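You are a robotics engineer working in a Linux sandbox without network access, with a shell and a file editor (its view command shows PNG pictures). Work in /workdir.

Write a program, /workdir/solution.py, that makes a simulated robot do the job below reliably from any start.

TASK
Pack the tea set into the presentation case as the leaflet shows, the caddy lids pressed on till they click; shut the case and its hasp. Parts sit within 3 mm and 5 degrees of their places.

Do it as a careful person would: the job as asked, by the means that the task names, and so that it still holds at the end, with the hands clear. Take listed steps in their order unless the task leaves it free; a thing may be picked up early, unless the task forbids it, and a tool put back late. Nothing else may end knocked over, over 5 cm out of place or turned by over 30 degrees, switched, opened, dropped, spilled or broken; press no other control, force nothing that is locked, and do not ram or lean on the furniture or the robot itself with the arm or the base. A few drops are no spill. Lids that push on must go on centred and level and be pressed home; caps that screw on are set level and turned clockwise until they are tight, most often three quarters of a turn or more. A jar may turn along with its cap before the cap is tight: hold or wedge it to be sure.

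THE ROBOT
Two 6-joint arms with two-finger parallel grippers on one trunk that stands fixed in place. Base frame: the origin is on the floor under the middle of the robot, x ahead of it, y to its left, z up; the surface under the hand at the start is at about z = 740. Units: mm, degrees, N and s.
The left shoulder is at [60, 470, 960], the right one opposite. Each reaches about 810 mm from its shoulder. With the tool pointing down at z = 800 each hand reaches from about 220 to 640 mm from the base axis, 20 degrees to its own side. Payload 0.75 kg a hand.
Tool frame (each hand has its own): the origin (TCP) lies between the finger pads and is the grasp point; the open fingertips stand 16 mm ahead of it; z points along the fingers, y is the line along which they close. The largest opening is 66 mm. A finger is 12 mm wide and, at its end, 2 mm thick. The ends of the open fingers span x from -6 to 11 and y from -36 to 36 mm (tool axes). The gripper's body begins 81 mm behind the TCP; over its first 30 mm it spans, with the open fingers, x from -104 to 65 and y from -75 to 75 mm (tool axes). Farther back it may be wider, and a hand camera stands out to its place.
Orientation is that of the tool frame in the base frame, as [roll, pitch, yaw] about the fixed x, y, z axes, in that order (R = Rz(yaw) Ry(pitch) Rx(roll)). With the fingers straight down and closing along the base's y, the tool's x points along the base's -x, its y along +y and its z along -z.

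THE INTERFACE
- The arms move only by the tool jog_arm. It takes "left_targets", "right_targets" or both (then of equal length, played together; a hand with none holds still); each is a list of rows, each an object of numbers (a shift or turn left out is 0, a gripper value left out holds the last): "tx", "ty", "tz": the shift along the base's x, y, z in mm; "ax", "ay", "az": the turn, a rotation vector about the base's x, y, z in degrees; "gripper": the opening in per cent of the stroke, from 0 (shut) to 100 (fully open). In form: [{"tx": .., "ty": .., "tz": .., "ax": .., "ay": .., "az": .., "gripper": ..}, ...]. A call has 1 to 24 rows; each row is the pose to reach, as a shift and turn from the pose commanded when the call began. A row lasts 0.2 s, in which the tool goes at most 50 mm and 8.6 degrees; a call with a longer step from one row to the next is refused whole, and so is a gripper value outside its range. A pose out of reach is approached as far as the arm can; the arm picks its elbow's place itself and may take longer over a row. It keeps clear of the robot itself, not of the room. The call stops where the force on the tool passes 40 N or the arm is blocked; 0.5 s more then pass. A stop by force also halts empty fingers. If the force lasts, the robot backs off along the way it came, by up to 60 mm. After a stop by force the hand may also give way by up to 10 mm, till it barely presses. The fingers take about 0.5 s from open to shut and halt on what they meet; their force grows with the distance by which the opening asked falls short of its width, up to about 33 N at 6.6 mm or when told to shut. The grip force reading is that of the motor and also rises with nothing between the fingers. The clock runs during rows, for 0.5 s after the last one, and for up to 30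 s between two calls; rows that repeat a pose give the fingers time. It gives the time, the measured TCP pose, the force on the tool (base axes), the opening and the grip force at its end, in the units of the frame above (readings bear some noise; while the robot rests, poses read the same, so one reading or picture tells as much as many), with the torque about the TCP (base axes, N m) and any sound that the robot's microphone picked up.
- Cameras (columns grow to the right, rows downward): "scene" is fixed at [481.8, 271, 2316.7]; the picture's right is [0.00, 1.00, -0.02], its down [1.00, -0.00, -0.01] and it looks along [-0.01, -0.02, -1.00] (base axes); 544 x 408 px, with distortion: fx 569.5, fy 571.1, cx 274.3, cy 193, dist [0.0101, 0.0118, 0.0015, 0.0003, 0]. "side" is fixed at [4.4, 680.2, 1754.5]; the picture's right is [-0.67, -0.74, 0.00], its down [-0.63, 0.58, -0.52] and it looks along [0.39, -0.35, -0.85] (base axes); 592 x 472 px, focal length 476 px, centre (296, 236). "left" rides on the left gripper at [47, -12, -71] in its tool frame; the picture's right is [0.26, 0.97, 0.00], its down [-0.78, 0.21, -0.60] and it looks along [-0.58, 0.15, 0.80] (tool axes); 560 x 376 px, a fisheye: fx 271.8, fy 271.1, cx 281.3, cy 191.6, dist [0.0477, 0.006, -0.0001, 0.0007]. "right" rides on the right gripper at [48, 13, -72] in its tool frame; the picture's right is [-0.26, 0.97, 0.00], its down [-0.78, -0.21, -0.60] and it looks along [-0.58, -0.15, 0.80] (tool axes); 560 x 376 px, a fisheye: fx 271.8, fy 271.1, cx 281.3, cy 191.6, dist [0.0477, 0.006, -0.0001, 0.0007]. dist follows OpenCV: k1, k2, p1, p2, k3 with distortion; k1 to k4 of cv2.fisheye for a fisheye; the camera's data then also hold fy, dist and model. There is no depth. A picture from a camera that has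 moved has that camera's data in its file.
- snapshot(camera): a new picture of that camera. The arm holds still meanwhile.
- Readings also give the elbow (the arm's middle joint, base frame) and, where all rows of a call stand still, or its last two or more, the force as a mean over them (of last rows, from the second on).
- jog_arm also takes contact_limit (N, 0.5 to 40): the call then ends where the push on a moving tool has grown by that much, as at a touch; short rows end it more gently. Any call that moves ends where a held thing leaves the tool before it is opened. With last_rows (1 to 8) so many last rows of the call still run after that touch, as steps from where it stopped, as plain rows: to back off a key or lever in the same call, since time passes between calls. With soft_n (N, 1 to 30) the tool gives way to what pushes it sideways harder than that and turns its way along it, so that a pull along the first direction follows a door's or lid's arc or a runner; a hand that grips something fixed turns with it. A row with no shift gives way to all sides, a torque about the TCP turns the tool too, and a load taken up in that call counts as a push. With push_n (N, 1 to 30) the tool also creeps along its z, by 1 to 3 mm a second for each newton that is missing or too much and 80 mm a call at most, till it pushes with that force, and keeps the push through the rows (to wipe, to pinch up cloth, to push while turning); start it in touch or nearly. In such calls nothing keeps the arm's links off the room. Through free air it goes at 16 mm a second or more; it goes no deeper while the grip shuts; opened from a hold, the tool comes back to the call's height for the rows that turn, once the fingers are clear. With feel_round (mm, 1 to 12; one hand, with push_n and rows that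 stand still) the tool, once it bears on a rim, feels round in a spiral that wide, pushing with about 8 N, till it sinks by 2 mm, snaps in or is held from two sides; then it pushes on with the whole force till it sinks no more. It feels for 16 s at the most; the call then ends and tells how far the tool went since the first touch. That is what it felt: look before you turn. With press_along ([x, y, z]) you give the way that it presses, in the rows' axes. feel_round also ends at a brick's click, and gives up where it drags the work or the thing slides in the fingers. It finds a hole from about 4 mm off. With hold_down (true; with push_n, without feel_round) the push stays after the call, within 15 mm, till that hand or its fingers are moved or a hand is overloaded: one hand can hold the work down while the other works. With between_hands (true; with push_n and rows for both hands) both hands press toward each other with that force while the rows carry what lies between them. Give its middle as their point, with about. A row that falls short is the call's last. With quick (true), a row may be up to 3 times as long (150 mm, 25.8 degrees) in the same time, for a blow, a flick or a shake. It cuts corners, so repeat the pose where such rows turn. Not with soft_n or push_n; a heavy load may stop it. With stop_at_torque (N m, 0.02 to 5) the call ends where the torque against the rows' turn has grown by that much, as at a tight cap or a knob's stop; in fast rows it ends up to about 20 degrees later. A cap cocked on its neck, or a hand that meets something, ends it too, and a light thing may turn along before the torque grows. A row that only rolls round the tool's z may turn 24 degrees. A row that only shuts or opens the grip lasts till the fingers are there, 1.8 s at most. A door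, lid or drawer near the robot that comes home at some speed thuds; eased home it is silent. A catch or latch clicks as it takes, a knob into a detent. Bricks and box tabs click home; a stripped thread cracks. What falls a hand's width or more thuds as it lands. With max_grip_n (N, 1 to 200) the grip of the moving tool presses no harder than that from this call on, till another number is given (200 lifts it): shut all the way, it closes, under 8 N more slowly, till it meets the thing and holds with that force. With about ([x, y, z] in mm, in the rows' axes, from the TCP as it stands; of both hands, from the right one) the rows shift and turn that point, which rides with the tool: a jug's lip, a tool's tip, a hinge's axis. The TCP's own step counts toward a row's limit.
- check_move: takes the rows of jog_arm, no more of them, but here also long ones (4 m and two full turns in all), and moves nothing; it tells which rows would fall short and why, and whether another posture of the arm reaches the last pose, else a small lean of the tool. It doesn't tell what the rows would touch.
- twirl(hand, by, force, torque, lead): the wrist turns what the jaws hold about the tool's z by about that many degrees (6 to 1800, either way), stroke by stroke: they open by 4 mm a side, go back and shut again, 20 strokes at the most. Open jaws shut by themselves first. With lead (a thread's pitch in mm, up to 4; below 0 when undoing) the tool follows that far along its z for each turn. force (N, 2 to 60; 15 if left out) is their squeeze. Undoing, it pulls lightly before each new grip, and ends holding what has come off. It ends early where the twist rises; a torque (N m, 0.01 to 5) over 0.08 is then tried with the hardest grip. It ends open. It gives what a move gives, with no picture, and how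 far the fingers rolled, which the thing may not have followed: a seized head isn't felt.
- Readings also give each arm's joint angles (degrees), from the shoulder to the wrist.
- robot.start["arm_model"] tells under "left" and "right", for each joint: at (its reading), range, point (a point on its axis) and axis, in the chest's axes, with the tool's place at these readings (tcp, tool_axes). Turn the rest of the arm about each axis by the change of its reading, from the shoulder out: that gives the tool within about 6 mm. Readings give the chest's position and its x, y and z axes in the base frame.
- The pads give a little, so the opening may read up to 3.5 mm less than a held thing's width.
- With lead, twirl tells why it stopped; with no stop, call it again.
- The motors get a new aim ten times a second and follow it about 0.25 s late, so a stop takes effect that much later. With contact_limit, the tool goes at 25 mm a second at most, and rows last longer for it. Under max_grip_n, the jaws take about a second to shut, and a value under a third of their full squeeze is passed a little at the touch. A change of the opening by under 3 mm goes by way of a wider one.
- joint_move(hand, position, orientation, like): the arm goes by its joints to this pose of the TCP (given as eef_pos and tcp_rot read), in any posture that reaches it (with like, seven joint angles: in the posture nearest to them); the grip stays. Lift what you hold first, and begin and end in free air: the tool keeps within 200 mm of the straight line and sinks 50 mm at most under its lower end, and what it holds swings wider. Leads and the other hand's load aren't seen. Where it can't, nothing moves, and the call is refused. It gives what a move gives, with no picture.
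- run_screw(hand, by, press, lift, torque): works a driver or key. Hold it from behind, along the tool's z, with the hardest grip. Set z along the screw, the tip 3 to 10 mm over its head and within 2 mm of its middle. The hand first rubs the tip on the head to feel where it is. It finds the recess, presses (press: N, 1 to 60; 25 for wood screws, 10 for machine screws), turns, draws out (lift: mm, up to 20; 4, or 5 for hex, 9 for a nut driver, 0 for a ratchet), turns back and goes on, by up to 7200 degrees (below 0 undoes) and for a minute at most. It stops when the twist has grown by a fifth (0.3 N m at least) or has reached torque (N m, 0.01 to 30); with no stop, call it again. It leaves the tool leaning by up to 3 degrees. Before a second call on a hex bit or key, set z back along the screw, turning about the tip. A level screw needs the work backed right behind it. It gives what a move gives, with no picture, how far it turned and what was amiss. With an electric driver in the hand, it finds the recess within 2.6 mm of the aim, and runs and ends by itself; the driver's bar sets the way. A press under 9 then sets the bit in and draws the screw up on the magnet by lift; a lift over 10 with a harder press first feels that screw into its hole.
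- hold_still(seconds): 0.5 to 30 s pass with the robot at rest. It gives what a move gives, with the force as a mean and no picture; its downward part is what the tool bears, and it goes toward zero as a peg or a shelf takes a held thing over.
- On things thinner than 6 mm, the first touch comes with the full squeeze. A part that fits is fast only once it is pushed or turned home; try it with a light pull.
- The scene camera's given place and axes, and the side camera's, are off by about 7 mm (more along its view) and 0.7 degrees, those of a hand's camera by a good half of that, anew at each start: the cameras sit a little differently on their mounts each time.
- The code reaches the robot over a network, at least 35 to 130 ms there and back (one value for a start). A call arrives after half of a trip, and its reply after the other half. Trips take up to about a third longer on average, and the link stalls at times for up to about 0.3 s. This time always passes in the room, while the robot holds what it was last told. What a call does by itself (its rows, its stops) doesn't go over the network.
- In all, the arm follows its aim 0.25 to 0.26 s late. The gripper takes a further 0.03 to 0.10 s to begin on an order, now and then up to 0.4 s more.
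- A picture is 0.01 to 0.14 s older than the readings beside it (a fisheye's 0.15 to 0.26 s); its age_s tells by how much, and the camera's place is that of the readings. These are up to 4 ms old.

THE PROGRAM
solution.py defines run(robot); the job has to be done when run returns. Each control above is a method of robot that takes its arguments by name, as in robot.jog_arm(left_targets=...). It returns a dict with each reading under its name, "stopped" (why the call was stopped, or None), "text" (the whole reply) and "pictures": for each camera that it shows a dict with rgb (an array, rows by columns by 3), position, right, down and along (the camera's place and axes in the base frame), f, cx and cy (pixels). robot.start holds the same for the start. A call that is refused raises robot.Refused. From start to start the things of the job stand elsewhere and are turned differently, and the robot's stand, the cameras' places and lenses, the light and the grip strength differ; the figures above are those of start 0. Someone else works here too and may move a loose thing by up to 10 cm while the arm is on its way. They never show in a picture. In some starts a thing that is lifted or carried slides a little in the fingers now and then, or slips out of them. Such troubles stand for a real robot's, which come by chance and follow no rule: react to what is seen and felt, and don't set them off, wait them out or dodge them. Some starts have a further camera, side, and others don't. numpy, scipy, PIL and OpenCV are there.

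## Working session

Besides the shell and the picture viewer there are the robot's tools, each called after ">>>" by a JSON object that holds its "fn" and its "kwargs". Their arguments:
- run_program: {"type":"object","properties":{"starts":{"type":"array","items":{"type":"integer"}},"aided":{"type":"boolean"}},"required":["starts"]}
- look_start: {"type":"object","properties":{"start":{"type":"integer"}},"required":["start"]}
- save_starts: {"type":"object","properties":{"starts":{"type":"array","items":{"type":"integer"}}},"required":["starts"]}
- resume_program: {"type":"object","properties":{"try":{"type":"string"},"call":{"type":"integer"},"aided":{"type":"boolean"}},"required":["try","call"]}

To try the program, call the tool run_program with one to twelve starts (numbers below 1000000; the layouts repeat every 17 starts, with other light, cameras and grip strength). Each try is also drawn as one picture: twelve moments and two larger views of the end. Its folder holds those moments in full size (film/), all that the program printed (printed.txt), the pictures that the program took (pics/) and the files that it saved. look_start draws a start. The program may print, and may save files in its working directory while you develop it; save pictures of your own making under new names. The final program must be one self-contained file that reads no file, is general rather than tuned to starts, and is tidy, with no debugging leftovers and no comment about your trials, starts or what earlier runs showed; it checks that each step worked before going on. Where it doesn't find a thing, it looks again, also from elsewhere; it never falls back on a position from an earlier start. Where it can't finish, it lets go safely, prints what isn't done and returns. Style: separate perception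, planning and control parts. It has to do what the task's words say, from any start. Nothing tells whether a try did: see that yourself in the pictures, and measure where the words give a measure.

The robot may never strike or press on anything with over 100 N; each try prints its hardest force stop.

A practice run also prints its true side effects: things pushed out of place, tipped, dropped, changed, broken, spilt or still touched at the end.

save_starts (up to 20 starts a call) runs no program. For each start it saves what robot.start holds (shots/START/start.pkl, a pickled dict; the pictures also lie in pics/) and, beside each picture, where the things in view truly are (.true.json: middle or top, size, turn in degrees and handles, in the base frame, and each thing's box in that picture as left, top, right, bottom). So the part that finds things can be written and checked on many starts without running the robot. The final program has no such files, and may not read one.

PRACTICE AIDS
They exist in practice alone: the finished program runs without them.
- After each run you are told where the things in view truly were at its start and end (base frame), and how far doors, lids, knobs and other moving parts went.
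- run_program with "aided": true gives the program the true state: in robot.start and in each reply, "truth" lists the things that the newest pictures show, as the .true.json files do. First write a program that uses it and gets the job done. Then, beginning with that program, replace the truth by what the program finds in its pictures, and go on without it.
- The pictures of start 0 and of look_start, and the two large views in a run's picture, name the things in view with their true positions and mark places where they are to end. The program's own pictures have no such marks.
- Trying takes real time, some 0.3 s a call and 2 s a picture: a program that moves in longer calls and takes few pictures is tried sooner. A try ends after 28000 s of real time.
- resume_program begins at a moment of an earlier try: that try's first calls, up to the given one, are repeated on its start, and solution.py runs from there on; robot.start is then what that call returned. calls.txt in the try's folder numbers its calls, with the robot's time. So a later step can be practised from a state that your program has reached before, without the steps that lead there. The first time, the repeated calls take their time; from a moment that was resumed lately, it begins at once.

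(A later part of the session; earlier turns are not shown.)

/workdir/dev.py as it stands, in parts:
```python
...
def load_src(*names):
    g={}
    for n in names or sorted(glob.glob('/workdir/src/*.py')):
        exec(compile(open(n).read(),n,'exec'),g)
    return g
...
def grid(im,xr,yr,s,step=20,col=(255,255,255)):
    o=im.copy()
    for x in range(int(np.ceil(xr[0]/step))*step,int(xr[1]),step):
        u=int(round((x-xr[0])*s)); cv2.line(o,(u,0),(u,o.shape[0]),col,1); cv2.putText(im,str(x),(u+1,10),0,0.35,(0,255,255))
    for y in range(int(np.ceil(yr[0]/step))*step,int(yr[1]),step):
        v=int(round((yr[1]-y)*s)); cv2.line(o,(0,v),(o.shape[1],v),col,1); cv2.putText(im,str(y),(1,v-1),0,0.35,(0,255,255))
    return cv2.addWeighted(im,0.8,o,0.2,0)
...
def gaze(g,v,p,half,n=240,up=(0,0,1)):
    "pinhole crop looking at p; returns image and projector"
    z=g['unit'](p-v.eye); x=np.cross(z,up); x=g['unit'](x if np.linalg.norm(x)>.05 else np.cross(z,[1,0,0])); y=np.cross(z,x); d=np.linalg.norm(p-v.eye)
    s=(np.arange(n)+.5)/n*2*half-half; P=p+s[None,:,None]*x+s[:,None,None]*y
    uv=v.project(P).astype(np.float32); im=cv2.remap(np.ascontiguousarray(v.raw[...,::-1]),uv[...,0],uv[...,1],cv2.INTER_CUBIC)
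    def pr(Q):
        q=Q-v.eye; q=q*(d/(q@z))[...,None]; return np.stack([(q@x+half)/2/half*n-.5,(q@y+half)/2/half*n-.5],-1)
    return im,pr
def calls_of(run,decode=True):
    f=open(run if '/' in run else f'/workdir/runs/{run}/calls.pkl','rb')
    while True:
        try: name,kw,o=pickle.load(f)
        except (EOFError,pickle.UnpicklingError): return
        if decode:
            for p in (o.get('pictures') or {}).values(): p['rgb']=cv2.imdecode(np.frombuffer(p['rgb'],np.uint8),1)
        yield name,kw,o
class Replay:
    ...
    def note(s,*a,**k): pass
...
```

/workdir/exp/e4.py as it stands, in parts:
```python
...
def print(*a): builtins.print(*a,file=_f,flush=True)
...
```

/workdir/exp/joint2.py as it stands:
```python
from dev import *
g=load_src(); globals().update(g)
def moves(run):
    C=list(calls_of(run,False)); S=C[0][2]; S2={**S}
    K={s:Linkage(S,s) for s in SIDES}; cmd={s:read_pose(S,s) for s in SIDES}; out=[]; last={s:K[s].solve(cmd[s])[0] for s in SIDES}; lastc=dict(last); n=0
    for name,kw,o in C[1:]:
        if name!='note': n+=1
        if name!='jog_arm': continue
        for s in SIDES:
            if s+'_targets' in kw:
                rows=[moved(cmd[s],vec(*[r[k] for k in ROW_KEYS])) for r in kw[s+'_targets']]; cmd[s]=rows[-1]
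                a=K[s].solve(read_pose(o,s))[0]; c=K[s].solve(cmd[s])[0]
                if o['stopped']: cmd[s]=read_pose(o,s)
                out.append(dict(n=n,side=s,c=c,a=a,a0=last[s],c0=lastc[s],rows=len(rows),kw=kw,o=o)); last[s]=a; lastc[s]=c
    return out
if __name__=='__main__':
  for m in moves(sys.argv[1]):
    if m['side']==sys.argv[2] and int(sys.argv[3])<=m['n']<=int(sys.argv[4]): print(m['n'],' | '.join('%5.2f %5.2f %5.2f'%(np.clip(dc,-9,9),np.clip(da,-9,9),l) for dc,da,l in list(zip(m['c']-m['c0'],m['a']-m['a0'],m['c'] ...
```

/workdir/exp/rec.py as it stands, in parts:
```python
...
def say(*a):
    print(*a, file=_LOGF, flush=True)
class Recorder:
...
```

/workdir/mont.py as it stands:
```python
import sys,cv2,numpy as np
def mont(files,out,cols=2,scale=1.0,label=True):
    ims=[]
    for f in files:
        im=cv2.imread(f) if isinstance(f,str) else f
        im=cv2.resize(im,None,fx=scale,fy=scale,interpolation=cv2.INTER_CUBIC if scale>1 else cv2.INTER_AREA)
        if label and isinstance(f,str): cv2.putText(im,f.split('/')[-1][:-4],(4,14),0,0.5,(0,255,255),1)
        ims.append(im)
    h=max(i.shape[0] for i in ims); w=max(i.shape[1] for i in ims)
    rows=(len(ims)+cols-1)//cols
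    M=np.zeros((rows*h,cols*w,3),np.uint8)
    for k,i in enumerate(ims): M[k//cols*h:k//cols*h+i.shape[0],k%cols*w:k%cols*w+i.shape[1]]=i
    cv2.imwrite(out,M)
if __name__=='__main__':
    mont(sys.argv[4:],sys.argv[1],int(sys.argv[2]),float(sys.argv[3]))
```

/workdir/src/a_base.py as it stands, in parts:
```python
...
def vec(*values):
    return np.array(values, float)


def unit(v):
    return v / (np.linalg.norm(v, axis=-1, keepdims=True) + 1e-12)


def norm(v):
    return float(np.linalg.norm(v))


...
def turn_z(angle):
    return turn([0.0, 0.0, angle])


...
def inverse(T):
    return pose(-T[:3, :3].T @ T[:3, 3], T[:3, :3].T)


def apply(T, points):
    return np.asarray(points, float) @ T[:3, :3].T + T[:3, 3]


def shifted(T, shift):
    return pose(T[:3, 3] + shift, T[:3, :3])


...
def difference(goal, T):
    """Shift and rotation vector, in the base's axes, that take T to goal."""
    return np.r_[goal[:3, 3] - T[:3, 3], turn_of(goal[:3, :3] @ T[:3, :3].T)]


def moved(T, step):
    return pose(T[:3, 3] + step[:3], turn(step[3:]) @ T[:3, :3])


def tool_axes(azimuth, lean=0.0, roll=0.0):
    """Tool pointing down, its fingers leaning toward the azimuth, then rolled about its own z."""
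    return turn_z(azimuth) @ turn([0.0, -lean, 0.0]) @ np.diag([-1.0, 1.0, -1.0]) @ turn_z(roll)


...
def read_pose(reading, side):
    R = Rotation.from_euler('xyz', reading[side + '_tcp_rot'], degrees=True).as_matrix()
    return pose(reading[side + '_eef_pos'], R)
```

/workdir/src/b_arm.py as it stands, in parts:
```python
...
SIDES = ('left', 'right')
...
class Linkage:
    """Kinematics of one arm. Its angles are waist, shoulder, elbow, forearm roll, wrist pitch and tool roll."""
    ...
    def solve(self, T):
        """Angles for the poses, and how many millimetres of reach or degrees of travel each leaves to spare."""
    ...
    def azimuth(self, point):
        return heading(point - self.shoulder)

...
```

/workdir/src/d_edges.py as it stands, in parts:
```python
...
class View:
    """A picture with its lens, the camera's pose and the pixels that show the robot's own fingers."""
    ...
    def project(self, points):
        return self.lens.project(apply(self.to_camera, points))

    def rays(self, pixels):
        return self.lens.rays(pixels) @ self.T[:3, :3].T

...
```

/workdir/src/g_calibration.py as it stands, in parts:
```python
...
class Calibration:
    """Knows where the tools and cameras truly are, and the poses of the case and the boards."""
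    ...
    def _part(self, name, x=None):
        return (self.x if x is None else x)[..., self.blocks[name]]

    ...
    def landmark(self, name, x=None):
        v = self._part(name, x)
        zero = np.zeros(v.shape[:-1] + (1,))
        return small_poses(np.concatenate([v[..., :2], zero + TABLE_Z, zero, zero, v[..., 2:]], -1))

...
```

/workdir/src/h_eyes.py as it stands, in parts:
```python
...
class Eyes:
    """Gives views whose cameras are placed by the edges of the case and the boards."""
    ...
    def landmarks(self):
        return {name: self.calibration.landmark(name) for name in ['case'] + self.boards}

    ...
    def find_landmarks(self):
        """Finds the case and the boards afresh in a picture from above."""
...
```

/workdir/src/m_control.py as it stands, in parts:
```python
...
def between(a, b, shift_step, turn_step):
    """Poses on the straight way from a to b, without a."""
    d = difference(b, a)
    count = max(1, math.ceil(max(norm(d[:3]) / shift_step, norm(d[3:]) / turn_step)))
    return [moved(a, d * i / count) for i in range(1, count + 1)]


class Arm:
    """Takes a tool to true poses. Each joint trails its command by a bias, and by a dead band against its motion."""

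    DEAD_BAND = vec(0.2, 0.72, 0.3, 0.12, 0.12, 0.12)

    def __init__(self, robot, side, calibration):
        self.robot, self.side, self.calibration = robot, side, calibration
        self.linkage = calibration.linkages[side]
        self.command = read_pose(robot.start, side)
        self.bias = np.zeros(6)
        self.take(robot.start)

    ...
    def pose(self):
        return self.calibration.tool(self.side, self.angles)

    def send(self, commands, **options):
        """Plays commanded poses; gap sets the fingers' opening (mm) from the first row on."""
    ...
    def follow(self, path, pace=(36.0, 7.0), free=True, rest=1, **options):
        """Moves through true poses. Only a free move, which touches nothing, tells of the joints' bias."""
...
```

```bash
cd /workdir; cat > exp/e6.py <<'E'

def run(robot):
    robot = Recorder(robot); S = robot.start
    cal = Calibration(S, {s: Linkage(S, s) for s in SIDES})
    L = Arm(robot, 'left', cal)
    p = vec(400, 200, 900); az = L.linkage.azimuth(p); Rz = turn_z(-az)
    T0 = pose(p, tool_axes(az, 10, 0)); L.follow([T0])
    def err():
        d = difference(read_pose(robot.last, 'left'), T0); return np.r_[Rz @ d[:3], Rz @ d[3:]]
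    for name, n, rest in (('fast', 2, 2), ('slow', 10, 2), ('long rest', 2, 12), ('no rest', 4, 0)):
        E = []
        for k in range(7):
            up = shifted(T0, vec(0, 0, 30))
            L.send([up] * 3 + [shifted(T0, vec(0, 0, 30 * (1 - (i + 1) / n))) for i in range(n)] + [T0] * rest); E.append(err())
        say(name, np.round(np.mean(E, 0), 2).tolist(), np.round(np.std(E, 0), 2).tolist())
    for k in range(6):
        L.send([T0] * 3); say('same', np.round(err(), 2).tolist())
    for k in range(6):
        L.send([shifted(T0, vec(0, 0, 0.01 * (k + 1)))] * 3); say('tiny', np.round(err(), 2).tolist())
    for sign in (1, -1):
      for k in range(10):
        s = 0.5 * (k + 1) if sign > 0 else 5 - 0.5 * (k + 1)
        L.send([shifted(T0, Rz.T @ vec(0, s, 0))] * 3); say('side', s, np.round(err(), 2).tolist())
    say(robot.last['text'])
E
./build exp/rec.py exp/e6.py; cat > exp/v1.py <<'E'
from dev import *
from mont import mont
ims=[]
for name,kw,o in calls_of(sys.argv[1]):
    if name=='snapshot': last=list(o['pictures'].values())[0]['rgb'][...,::-1]
    if name=='note' and kw.get('tag') in sys.argv[4:]: ims.append(np.ascontiguousarray(last))
mont(ims,'v/a.png',int(sys.argv[2]),float(sys.argv[3]))
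E
./py exp/v1.py 008_start3 3 1 hand shelf
```

```text
1220 solution.py
```

>>> {"fn": "run_program", "kwargs": {"starts": [3]}}

```text
start 3: the program ran to its end; ended at 119 s after 61 calls; force stops 0; side effects: none; picture: runs/009_start3/film.png
truly, at the start (base frame, mm): presentation case middle [521.0, 20.0, 762.0], turned -90.0 degrees; teapot middle [356.0, 286.0, 773.0], turned -147.0 degrees; infuser middle [598.0, 255.0, 764.0], turned 56.0 degrees; teapot lid middle [506.0, 322.0, 760.0], turned -47.0 degrees; pitcher middle [406.0, 383.0, 773.0], turned 7.0 degrees; tea sieve middle [598.0, 532.0, 749.0], turned 171.0 degrees; red caddy middle [586.0, 393.0, 777.0], turned 163.0 degrees; green caddy middle [318.0, 392.0, 769.0], turned 156.0 degrees; bamboo saucer middle [512.0, -291.0, 755.0], turned -178.0 degrees; flowered cup middle [348.0, -109.0, 757.0], turned 157.0 degrees; bamboo saucer middle [379.0, -334.0, 755.0], turned 75.0 degrees; flowered cup middle [765.0, -260.0, 757.0], turned 16.0 degrees; bamboo saucer middle [527.0, -199.0, 755.0], turned -45.0 degrees; flowered cup middle [312.0, -240.0, 759.0], turned -35.0 degrees; bamboo saucer middle [638.0, -409.0, 755.0], turned 30.0 degrees; flowered cup middle [535.0, -456.0, 759.0], turned 0.0 degrees
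truly, at the end (base frame, mm): presentation case middle [521.0, 20.0, 762.0], turned -90.0 degrees; teapot middle [356.0, 286.0, 773.0], turned -147.0 degrees; infuser middle [598.0, 255.0, 764.0], turned 56.0 degrees; teapot lid middle [506.0, 322.0, 760.0], turned -47.0 degrees; pitcher middle [406.0, 383.0, 773.0], turned 7.0 degrees; tea sieve middle [598.0, 532.0, 749.0], turned 171.0 degrees; red caddy middle [586.0, 393.0, 777.0], turned 163.0 degrees; green caddy middle [318.0, 392.0, 769.0], turned 156.0 degrees; bamboo saucer middle [512.0, -291.0, 755.0], turned -178.0 degrees; flowered cup middle [348.0, -109.0, 757.0], turned 157.0 degrees; bamboo saucer middle [379.0, -334.0, 755.0], turned 75.0 degrees; flowered cup middle [765.0, -260.0, 757.0], turned 16.0 degrees; bamboo saucer middle [527.0, -199.0, 755.0], turned -45.0 degrees; flowered cup middle [312.0, -240.0, 759.0], turned -35.0 degrees; bamboo saucer middle [638.0, -409.0, 755.0], turned 30.0 degrees; flowered cup middle [535.0, -456.0, 759.0], turned 0.0 degrees
```

View /workdir/v/a.png

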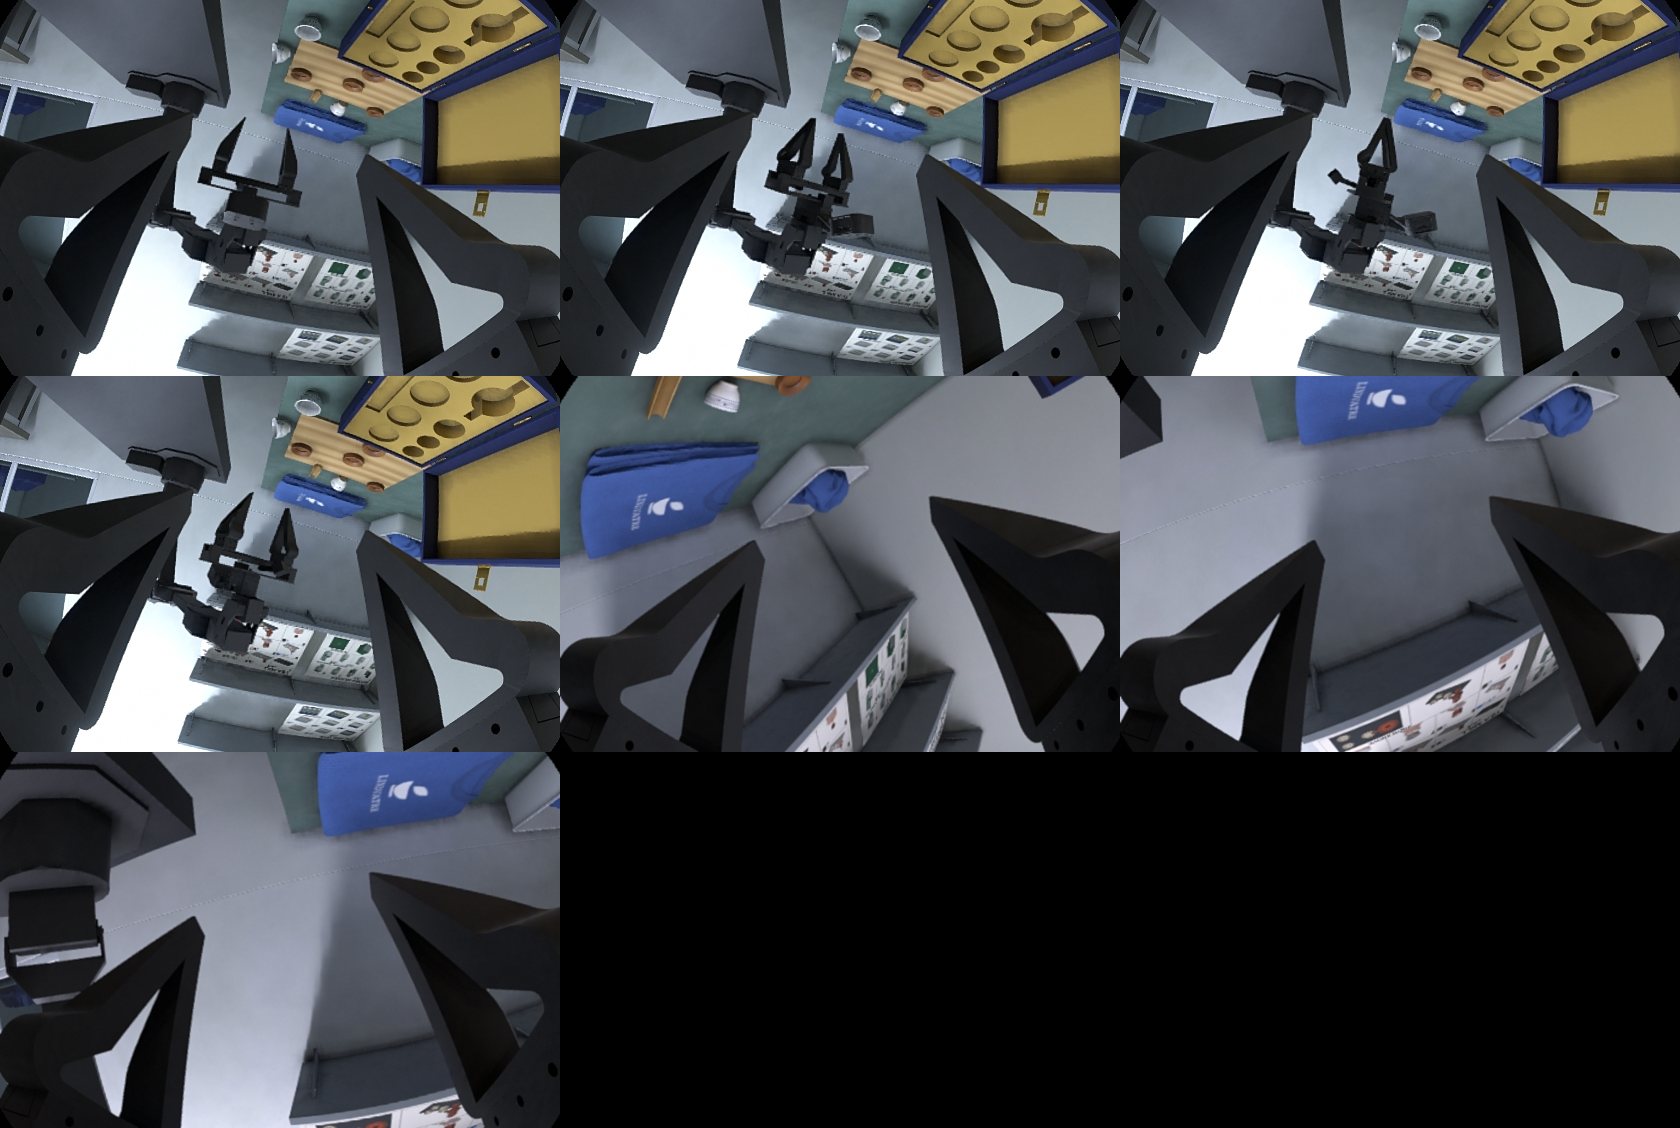

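```bash
cd /workdir; cat runs/009_start3/log.txt | cut -c1-400
```

```text
fast [-0.67, 0.34, 9.27, -0.98, -0.3, -0.32] [1.62, 0.65, 0.59, 0.0, 0.0, 0.11]
slow [-0.94, 0.47, 8.51, -0.98, -0.3, -0.28] [0.42, 0.59, 0.62, 0.0, 0.0, 0.09]
long rest [-1.66, 0.69, 7.61, -0.98, -0.23, -0.24] [0.51, 0.36, 0.55, 0.0, 0.07, 0.04]
no rest [-1.04, 0.09, 8.01, -0.98, -0.3, -0.27] [0.49, 0.94, 0.56, 0.0, 0.0, 0.05]
same [-0.3, 2.31, 7.2, -0.98, -0.3, -0.22]
same [-0.54, 2.13, 6.8, -0.98, -0.3, -0.22]
same [-0.62, 2.06, 6.5, -0.98, -0.2, -0.22]
same [-0.84, 2.02, 6.3, -0.98, -0.2, -0.22]
same [-0.91, 1.96, 6.2, -0.98, -0.2, -0.22]
same [-0.99, 1.89, 5.9, -0.98, -0.2, -0.22]
tiny [-1.13, 1.91, 5.7, -0.98, -0.1, -0.22]
tiny [-1.43, 1.8, 5.8, -0.98, -0.1, -0.22]
tiny [-1.57, 1.82, 5.6, -0.98, -0.1, -0.22]
tiny [-1.65, 1.76, 5.4, -0.98, -0.1, -0.22]
tiny [-1.59, 1.68, 5.0, -0.98, 0.0, -0.22]
tiny [-1.65, 1.76, 4.9, -0.98, 0.0, -0.22]
side 0.5 [-1.73, 1.69, 4.8, -0.98, 0.0, -0.22]
side 1.0 [-1.81, 1.63, 4.6, -0.98, 0.0, -0.22]
side 1.5 [-1.95, 1.65, 4.5, -0.98, 0.0, -0.22]
side 2.0 [-2.02, 1.58, 4.4, -0.98, 0.1, -0.22]
side 2.5 [-2.17, 1.6, 4.3, -0.98, 0.1, -0.22]
side 3.0 [-2.29, 1.76, 4.2, -0.98, 0.1, -0.42]
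side 3.5 [-2.27, 1.9, 4.1, -0.98, 0.1, -0.42]
side 4.0 [-2.34, 1.98, 4.1, -0.98, 0.1, -0.32]
side 4.5 [-2.52, 3.49, 4.1, -0.98, 0.1, -0.42]
side 5.0 [-2.63, 3.79, 4.0, -0.98, 0.1, -0.42]
side 4.5 [-2.44, 4.19, 3.9, -0.98, 0.1, -0.42]
side 4.0 [-2.58, 4.21, 3.7, -0.98, 0.2, -0.42]
side 3.5 [-2.66, 4.15, 3.6, -0.98, 0.2, -0.42]
side 3.0 [-2.87, 4.1, 3.5, -0.98, 0.2, -0.42]
side 2.5 [-2.99, 3.76, 3.2, -0.98, 0.2, -0.42]
side 2.0 [-3.06, 3.7, 3.2, -0.98, 0.2, -0.42]
side 1.5 [-3.11, 3.28, 3.2, -0.98, 0.2, -0.42]
side 1.0 [-2.97, 2.62, 3.3, -0.98, 0.2, -0.42]
side 0.5 [-3.04, 2.06, 3.2, -0.98, 0.2, -0.32]
side 0.0 [-3.02, 1.56, 3.1, -0.98, 0.2, -0.32]
time_s: 119.3
left_eef_pos: [398.6, 203.1, 903.1]
left_tcp_rot: [-179.0, 9.8, 141.4]
left_force: [0.2, -0.5, 0.6]
left_mean force: [0.47, 0.11, 0.22]
left_moment: [-0.01, 0.01, 0.0]
left_finger_gap: 66.0
left_finger_force: 0.1
left_joint angles: [37.7, 14.0, 0.0, 103.1, 1.5, 53.2, -1.9]
left_elbow: [165.8, 392.7, 1237.4]
right_eef_pos: [306.1, -177.0, 1093.6]
right_tcp_rot: [-179.4, -0.5, -179.8]
right_force: [-0.4, 0.9, -0.5]
right_mean force: [0.1, 0.08, 0.07]
right_moment: [0.0, -0.03, -0.01]
right_finger_gap: 66.0
right_finger_force: 0.1
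right_joint angles: [50.0, 5.6, 0.0, 76.6, 0.0, 98.7, 49.7]
right_elbow: [117.6, -402.3, 1255.3]
left joints allow a turn about the tool's z of: [170.0, -170.0]
chest position: [0.1, -0.1, 959.9]
chest axes: [[1.0, 0.0, 0.0], [0.0, 1.0, 0.0], [0.0, 0.0, 1.0]]
```

```bash
cd /workdir; cat > exp/joint4.py <<'E'
from joint2 import *
for j in range(6):
    X=[];Y=[]
    G=[[m for m in moves(r) if m['side']==s and lo<=m['n']<=hi] for r in('008_start3','008_start14') for s,lo,hi in(('left',10,29),('right',38,56))]
    res=[]
    for band in np.arange(0,1,.04):
        e=[]
        for M in G:
            # play operator prediction with a constant bias
            best=[]
            for b in np.arange(-3,3,.04):
                p=[np.clip(m['a0'][j],m['c'][j]-b-band,m['c'][j]-b+band)-m['a'][j] for m in M]; best.append(np.mean(np.square(p)))
            e.append(min(best))
        res.append(np.sqrt(np.mean(e)))
    print(j,'band',np.argmin(res)*.04,'rms',np.round(min(res),3),'rms at 0',np.round(res[0],3))
E
./py exp/joint4.py
cat > exp/v2.py <<'E'
from dev import *
g=load_src(); globals().update(g)
from mont import mont
def views(run,tags=None):
    for name,kw,o in calls_of(run):
        if name=='snapshot': last=list(o['pictures'].values())[0]
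        if name=='note' and kw['kind']=='view' and (tags is None or kw.get('tag') in tags):
            v=View(last,kw['T']); v.note=kw; yield v
if __name__=='__main__':
    ims=[]
    for v in list(views('008_start3',['hand']))[:3]:
        T=v.note['other']['right']; n=v.note
        z=unit((v.eye-T[:3,3])*[1,1,0]); ax=np.argmax(np.abs(z@T[:3,:2])); 
        h=T[:3,1-ax]; F=np.eye(4); F[:3,0]=h; F[:3,1]=-T[:3,2]; F[:3,2]=np.cross(F[:3,0],F[:3,1]); F[:3,3]=T[:3,3]
        pic=dict(rgb=np.uint8(np.clip(v.raw*2.2,0,255)))
        xs=np.arange(-130,130,1/2.2); ys=np.arange(240,-30,-1/2.2); X,Y=np.meshgrid(xs,ys); uv=v.project(apply(F,np.stack([X,Y,0*X],-1))).astype(np.float32)
        im=cv2.remap(np.ascontiguousarray(pic['rgb'][...,::-1]),uv[...,0],uv[...,1],cv2.INTER_CUBIC); ims.append(grid(im,(-130,130),(-30,240),2.2)); print(ax,apply(inverse(T),v.eye))
    mont(ims,'v/a.png',3,1)
E
./py exp/v2.py
```

```text
0 band 0.16 rms 0.157 rms at 0 0.213
1 band 0.8 rms 0.12 rms at 0 0.65
2 band 0.48 rms 0.222 rms at 0 0.453
3 band 0.12 rms 0.151 rms at 0 0.192
4 band 0.2 rms 0.192 rms at 0 0.265
5 band 0.16 rms 0.243 rms at 0 0.285
0 [-405.6    10.54  -91.5 ]
1 [-281.09  296.88  -78.33]
1 [  9.69 407.27 -84.67]
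```

View /workdir/v/a.png

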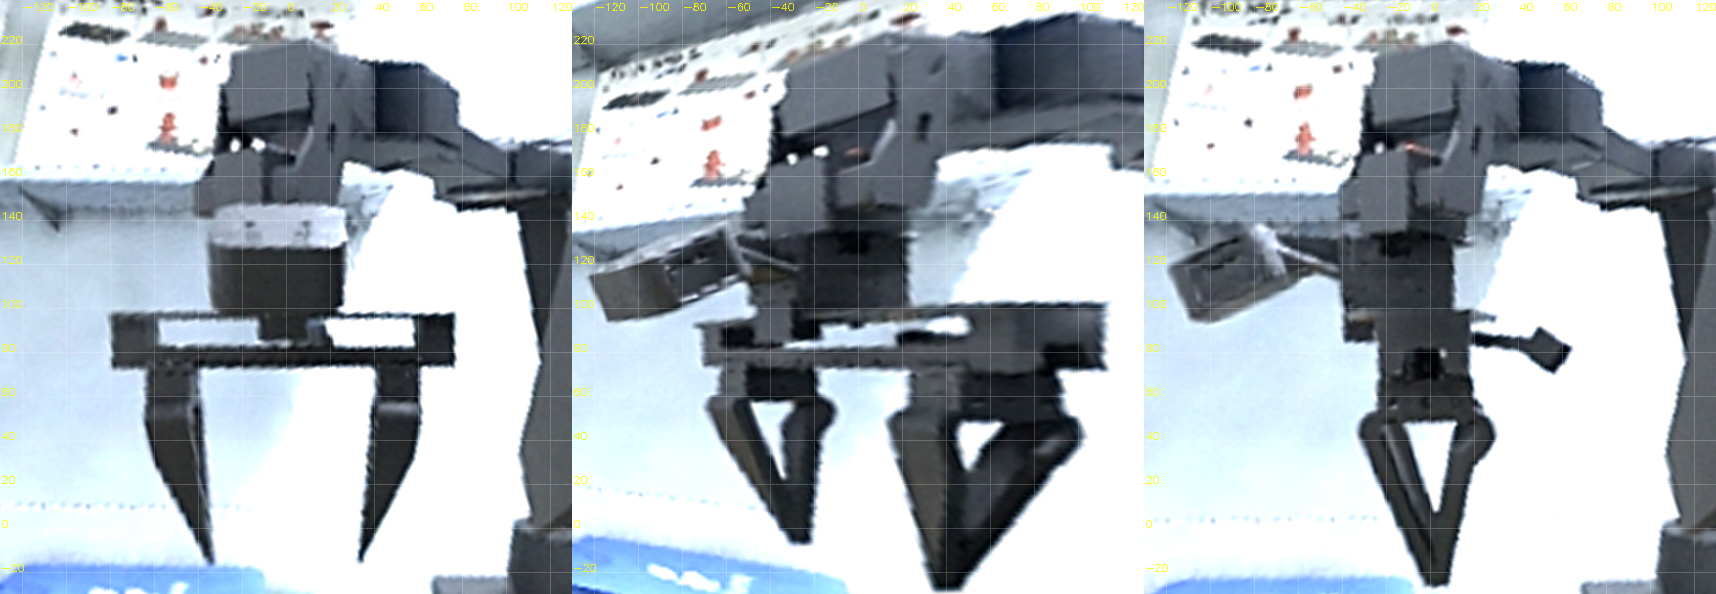

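```bash
cd /workdir; sed -i 's/DEAD_BAND = vec(0.2, 0.72, 0.3, 0.12, 0.12, 0.12)/DEAD_BAND = vec(0.16, 0.76, 0.42, 0.12, 0.18, 0.14)/' src/m_control.py
cat > exp/e7.py <<'E'

def run(robot):
    robot = Recorder(robot); S = robot.start
    cal = Calibration(S, {s: Linkage(S, s) for s in SIDES})
    arms = {s: Arm(robot, s, cal) for s in SIDES}; eyes = Eyes(robot, cal)
    L, R = arms['left'], arms['right']
    def P(arm, p, lean=0, roll=0, az=None):
        p = np.array(p, float); return pose(p, tool_axes(arm.linkage.azimuth(p) if az is None else az, lean, roll))
    def look(arm, tag=''):
        v = eyes.look(arm); robot.note('view', side=arm.side, T=v.T, tool=arm.pose, gap=arm.gap, marks=eyes.landmarks(), tag=tag, other={s: a.pose for s, a in arms.items()})
        say('look', arm.side, tag, robot.n, {k: np.round(x).tolist() for k, x in v.support.items()}, cal._part('case')); return v
    def go(arm, T, **k):
        arm.follow([T], rest=2, **k)
    go(L, P(L, (380, 470, 1000))); go(R, P(R, (380, -400, 1000)))
    eyes.find_landmarks(); C = cal.landmark('case'); yc = C[1, 3]; xc = C[0, 3]
    for p, lean, roll in (((330, yc + 250, 980), 0, 0), ((480, yc + 280, 930), 10, 40), ((360, yc + 130, 940), 15, -40)):
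        go(L, P(L, p, lean, roll)); look(L)
    C = cal.landmark('case'); xc, yc = C[:2, 3]
    # lid and hasp views: camera on the upper side
    for p, az, lean, roll in (((xc - 60, yc + 120, 960), -20, 40, 0), ((xc - 20, yc + 60, 960), -25, 50, 0), ((xc + 40, yc + 270, 960), -50, 35, 0), ((xc + 100, yc + 290, 950), -60, 30, -20),
                              ((xc + 30, yc + 90, 1020), -30, 50, 0), ((xc + 50, yc + 130, 1050), -45, 40, 0)):
        T = P(L, p, lean, roll, az); say(L.linkage.solve(T)); go(L, T); look(L, 'lid')
    go(L, P(L, (xc - 150, yc + 100, 900), 15, 0))
    for p, az, lean, roll in (((xc - 150, yc + 40, 830), -10, 15, 0), ((xc - 140, yc + 10, 800), 0, 20, 0), ((xc - 135, yc + 60, 800), -40, 20, 0)):
        T = P(L, p, lean, roll, az); go(L, T); look(L, 'stud')
    p = vec(400, 200, 900); az = L.linkage.azimuth(p); Rz = turn_z(-az)
    T0 = pose(p, tool_axes(az, 10, 0)); L.follow([T0])
    def err():
        d = difference(read_pose(robot.last, 'left'), T0); return np.r_[Rz @ d[:3], Rz @ d[3:]]
    for r in (0, 0.02, 0.2, 1.0, 5.0):
        E = []
        for k in range(8):
            up = moved(T0, np.r_[0, 0, 30, Rz.T @ vec(0, r, 0)])
            L.send([up] * 2 + between(up, T0, 8, 8) + [T0] * 2); E.append(err())
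        say(r, np.round(np.mean(E, 0), 2).tolist(), np.round(np.std(E, 0), 2).tolist())
E
./build exp/rec.py exp/e7.py
```

```text
1231 solution.py
```

>>> {"fn": "run_program", "kwargs": {"starts": [10], "aided": true}}

```text
start 10: the program ran to its end; ended at 127 s after 69 calls; force stops 0; side effects: none; picture: runs/010_start10/film.png
truly, at the start (base frame, mm): presentation case middle [497.0, 68.0, 762.0], turned -92.0 degrees; teapot middle [485.0, 483.0, 773.0], turned -162.0 degrees; infuser middle [426.0, 349.0, 764.0], turned -69.0 degrees; teapot lid middle [269.0, 427.0, 752.0], turned -8.0 degrees; pitcher middle [597.0, 384.0, 773.0], turned 121.0 degrees; tea sieve middle [312.0, 124.0, 749.0], turned -102.0 degrees; red caddy middle [298.0, 246.0, 774.0], turned 39.0 degrees; green caddy middle [285.0, 579.0, 769.0], turned 174.0 degrees; bamboo saucer middle [305.0, -177.0, 755.0], turned -102.0 degrees; flowered cup middle [515.0, -165.0, 765.0], turned -90.0 degrees; bamboo saucer middle [298.0, 22.0, 747.0], turned 101.0 degrees; flowered cup middle [340.0, -438.0, 757.0], turned 87.0 degrees; bamboo saucer middle [445.0, -233.0, 755.0], turned -101.0 degrees; flowered cup middle [652.0, -189.0, 759.0], turned -27.0 degrees; bamboo saucer middle [302.0, -340.0, 755.0], turned -174.0 degrees; flowered cup middle [601.0, -305.0, 765.0], turned 165.0 degrees
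truly, at the end (base frame, mm): presentation case middle [497.0, 68.0, 762.0], turned -92.0 degrees; teapot middle [485.0, 483.0, 773.0], turned -162.0 degrees; infuser middle [426.0, 349.0, 764.0], turned -69.0 degrees; teapot lid middle [269.0, 427.0, 752.0], turned -8.0 degrees; pitcher middle [597.0, 384.0, 773.0], turned 121.0 degrees; tea sieve middle [312.0, 124.0, 749.0], turned -102.0 degrees; red caddy middle [298.0, 246.0, 774.0], turned 39.0 degrees; green caddy middle [285.0, 579.0, 769.0], turned 174.0 degrees; bamboo saucer middle [305.0, -177.0, 755.0], turned -102.0 degrees; flowered cup middle [515.0, -165.0, 765.0], turned -90.0 degrees; bamboo saucer middle [298.0, 22.0, 747.0], turned 101.0 degrees; flowered cup middle [340.0, -438.0, 757.0], turned 87.0 degrees; bamboo saucer middle [445.0, -233.0, 755.0], turned -101.0 degrees; flowered cup middle [652.0, -189.0, 759.0], turned -27.0 degrees; bamboo saucer middle [302.0, -340.0, 755.0], turned -174.0 degrees; flowered cup middle [601.0, -305.0, 765.0], turned 165.0 degrees
```

```bash
cd /workdir; cut -c1-200 runs/010_start10/log.txt; ./py exp/v1.py 010_start10 3 1 lid stud
```

```text
look left  5 {'case': [184.0, 188.0], 'board 0': [76.0, 89.0]} [500.1  68.2 -92.4]
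look left  7 {'case': [160.0, 163.0], 'board 0': [57.0, 64.0], 'board 1': [17.0, 27.0]} [499.9  67.6 -92.4]
look left  9 {'case': [237.0, 241.0], 'board 0': [52.0, 62.0], 'board 1': [9.0, 25.0]} [500.4  68.4 -92.5]
(array([-42.5,   5.3, 112.6,  31.6,  28. , -46.1]), np.float64(21.976643430113143))
look left lid 11 {'case': [244.0, 249.0], 'board 0': [29.0, 38.0], 'board 1': [35.0, 56.0]} [500.3  68.1 -92.4]
(array([-44.5,  14.6, 104.7,  51. ,  19.2, -62.2]), np.float64(13.227120466961189))
look left lid 13 {'case': [51.0, 54.0], 'board 0': [10.0, 12.0], 'board 1': [34.0, 45.0]} [500.3  68.2 -92.4]
(array([ -6.2,  14.1,  97.9, -33.3,  46.3,  62.7]), np.float64(40.28674627051081))
look left lid 15 {'case': [243.0, 254.0], 'board 0': [15.0, 21.0], 'board 1': [21.0, 63.0]} [500.3  67.9 -92.4]
(array([ -2.9,  29.4,  73.9, -28.3,  62.4,  47.2]), np.float64(56.35505895473497))
look left lid 17 {'case': [244.0, 254.0], 'board 0': [11.0, 12.0], 'board 1': [19.0, 47.0]} [500.1  68.1 -92.4]
(array([-34.8,  13. ,  94.5,   9.6,  22.8, -12. ]), np.float64(16.835173889595282))
look left lid 19 {'board 1': [15.0, 23.0]} [500.2  68.  -92.4]
(array([-24.3,  16. ,  79.5, -17.8,  47.7,  28.3]), np.float64(41.743335390553426))
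look left lid 21 {'case': [50.0, 54.0], 'board 1': [42.0, 65.0]} [500.2  68.  -92.4]
look left stud 24 {'case': [198.0, 202.0], 'board 0': [11.0, 16.0]} [500.6  67.8 -92.4]
look left stud 26 {'case': [178.0, 187.0], 'board 0': [7.0, 10.0]} [500.7  67.7 -92.4]
look left stud 28 {'case': [224.0, 237.0], 'board 0': [7.0, 19.0], 'board 1': [10.0, 43.0]} [500.9  67.4 -92.4]
0 [-0.52, 0.88, 6.46, -0.79, -0.09, -0.09] [0.34, 0.14, 0.24, 0.0, 0.03, 0.0]
0.02 [-0.34, 0.48, 6.35, -0.79, -0.1, -0.17] [0.3, 0.12, 0.46, 0.0, 0.0, 0.03]
0.2 [-0.63, 0.22, 6.64, -0.79, -0.1, -0.19] [0.36, 0.1, 0.22, 0.0, 0.0, 0.0]
1.0 [-0.65, -0.25, 6.21, -0.9, -0.01, -0.29] [0.27, 0.18, 0.37, 0.03, 0.11, 0.06]
5.0 [-1.38, -0.14, 1.64, -0.94, 0.46, -0.3] [0.56, 0.32, 0.52, 0.1, 0.11, 0.12]
```

View /workdir/v/a.png

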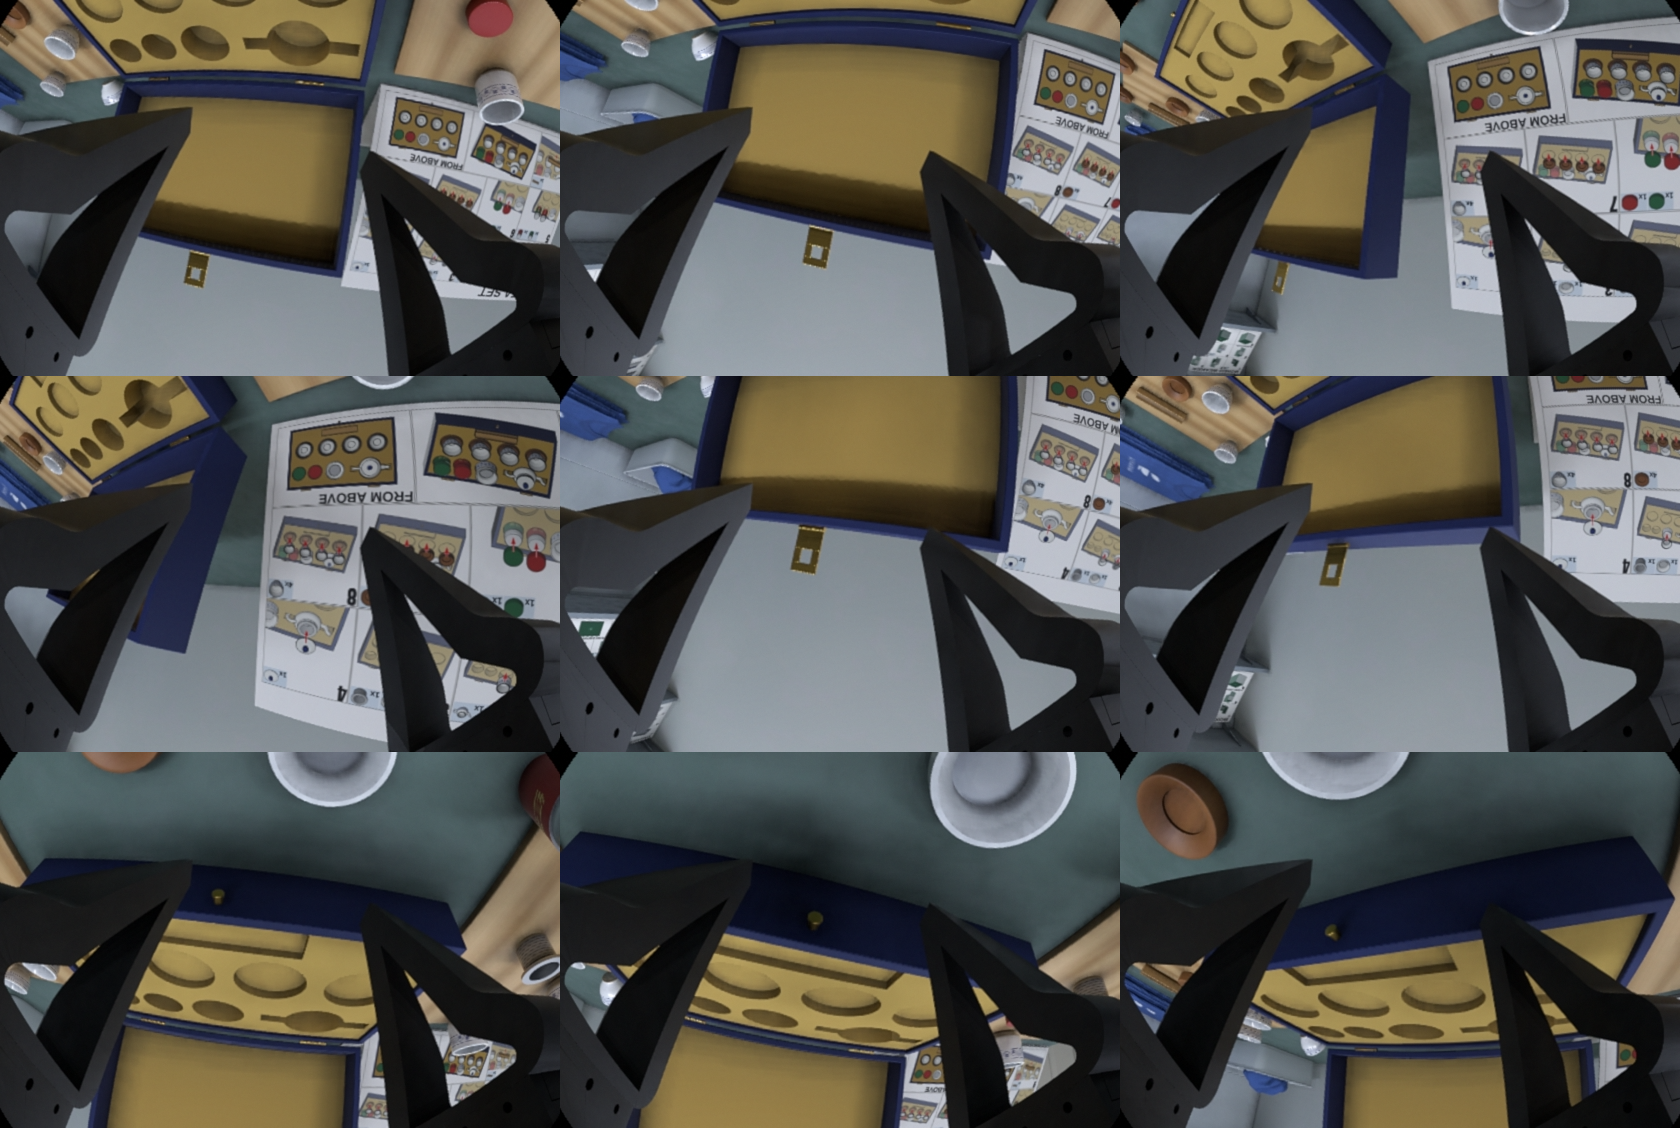

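```bash
cd /workdir; cat > exp/tri.py <<'E'
from v2 import *
V=list(views('010_start10',['lid','stud'])); C=V[-1].note['marks']['case']
def tri(*px):
    A=np.zeros((3,3));b=np.zeros(3);L=[]
    for x,y in px:
        v=V[int(y//376)*3+int(x//560)]; d=v.rays(vec(x%560,y%376)); M=np.eye(3)-np.outer(d,d); A+=M; b+=M@v.eye; L.append((M,v.eye))
    p=np.linalg.solve(A,b); return apply(inverse(C),p),np.round([norm(M@(p-e)) for M,e in L],1)
for n,px in dict(rimtop=[(343,275),(989,258),(1366,277),(1008,552),(1505,527)],backtop=[(1397,277),(185,653),(1519,541)],backbottom=[(1410,93),(246,455)],rimbottom=[(1388,71),(213,426),(362,91),(1020,38)],
  tipA=[(184,285),(803,265),(1272,291),(791,570),(1319,584)],tipB=[(204,288),(827,268),(1284,293),(816,574),(1340,587)],rootA=[(189,253),(809,227),(798,525),(1326,545)],rootB=[(208,255),(832,230),(824,527),(1348,544)],
  stud=[(218,897),(815,919),(1331,932)],hole=[(817,252),(807,556),(1332,569),(196,273)]).items(): print(n,*tri(*px))
ims=[gaze(g,V[i],apply(C,vec(0,165,262)),45,400)[0] for i in(1,4,5,2)]+[gaze(g,V[i],apply(C,vec(0,-108,25)),30,400)[0]*2 for i in(6,7,8)]+[gaze(g,V[2],apply(C,vec(-150,108,44)),45,400)[0]*2]
mont(ims,'v/a.png',4,1)
E
./py exp/tri.py
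```

```text
rimtop [-163.04  142.33  248.27] [2.4 0.3 0.6 1.6 3.9]
backtop [-164.27  186.21  241.38] [0.2 0.6 0.8]
backbottom [-164.59  149.57   40.15] [0.2 0.2]
rimbottom [-163.13  102.95   49.29] [5.5 4.2 2.7 1.5]
tipA [  9.98 154.5  292.1 ] [1.1 0.7 1.  0.7 1.7]
tipB [-13.17 160.04 290.61] [0.7 0.6 1.1 0.7 0.2]
rootA [  9.35 149.17 252.39] [1.9 0.4 1.9 1.5]
rootB [-12.78 155.84 250.13] [1.9 1.1 1.9 1.9]
stud [  -0.62 -109.22   34.68] [0.7 0.8 0.3]
hole [ -1.88 155.39 275.79] [0.5 0.7 1.  0.3]
```

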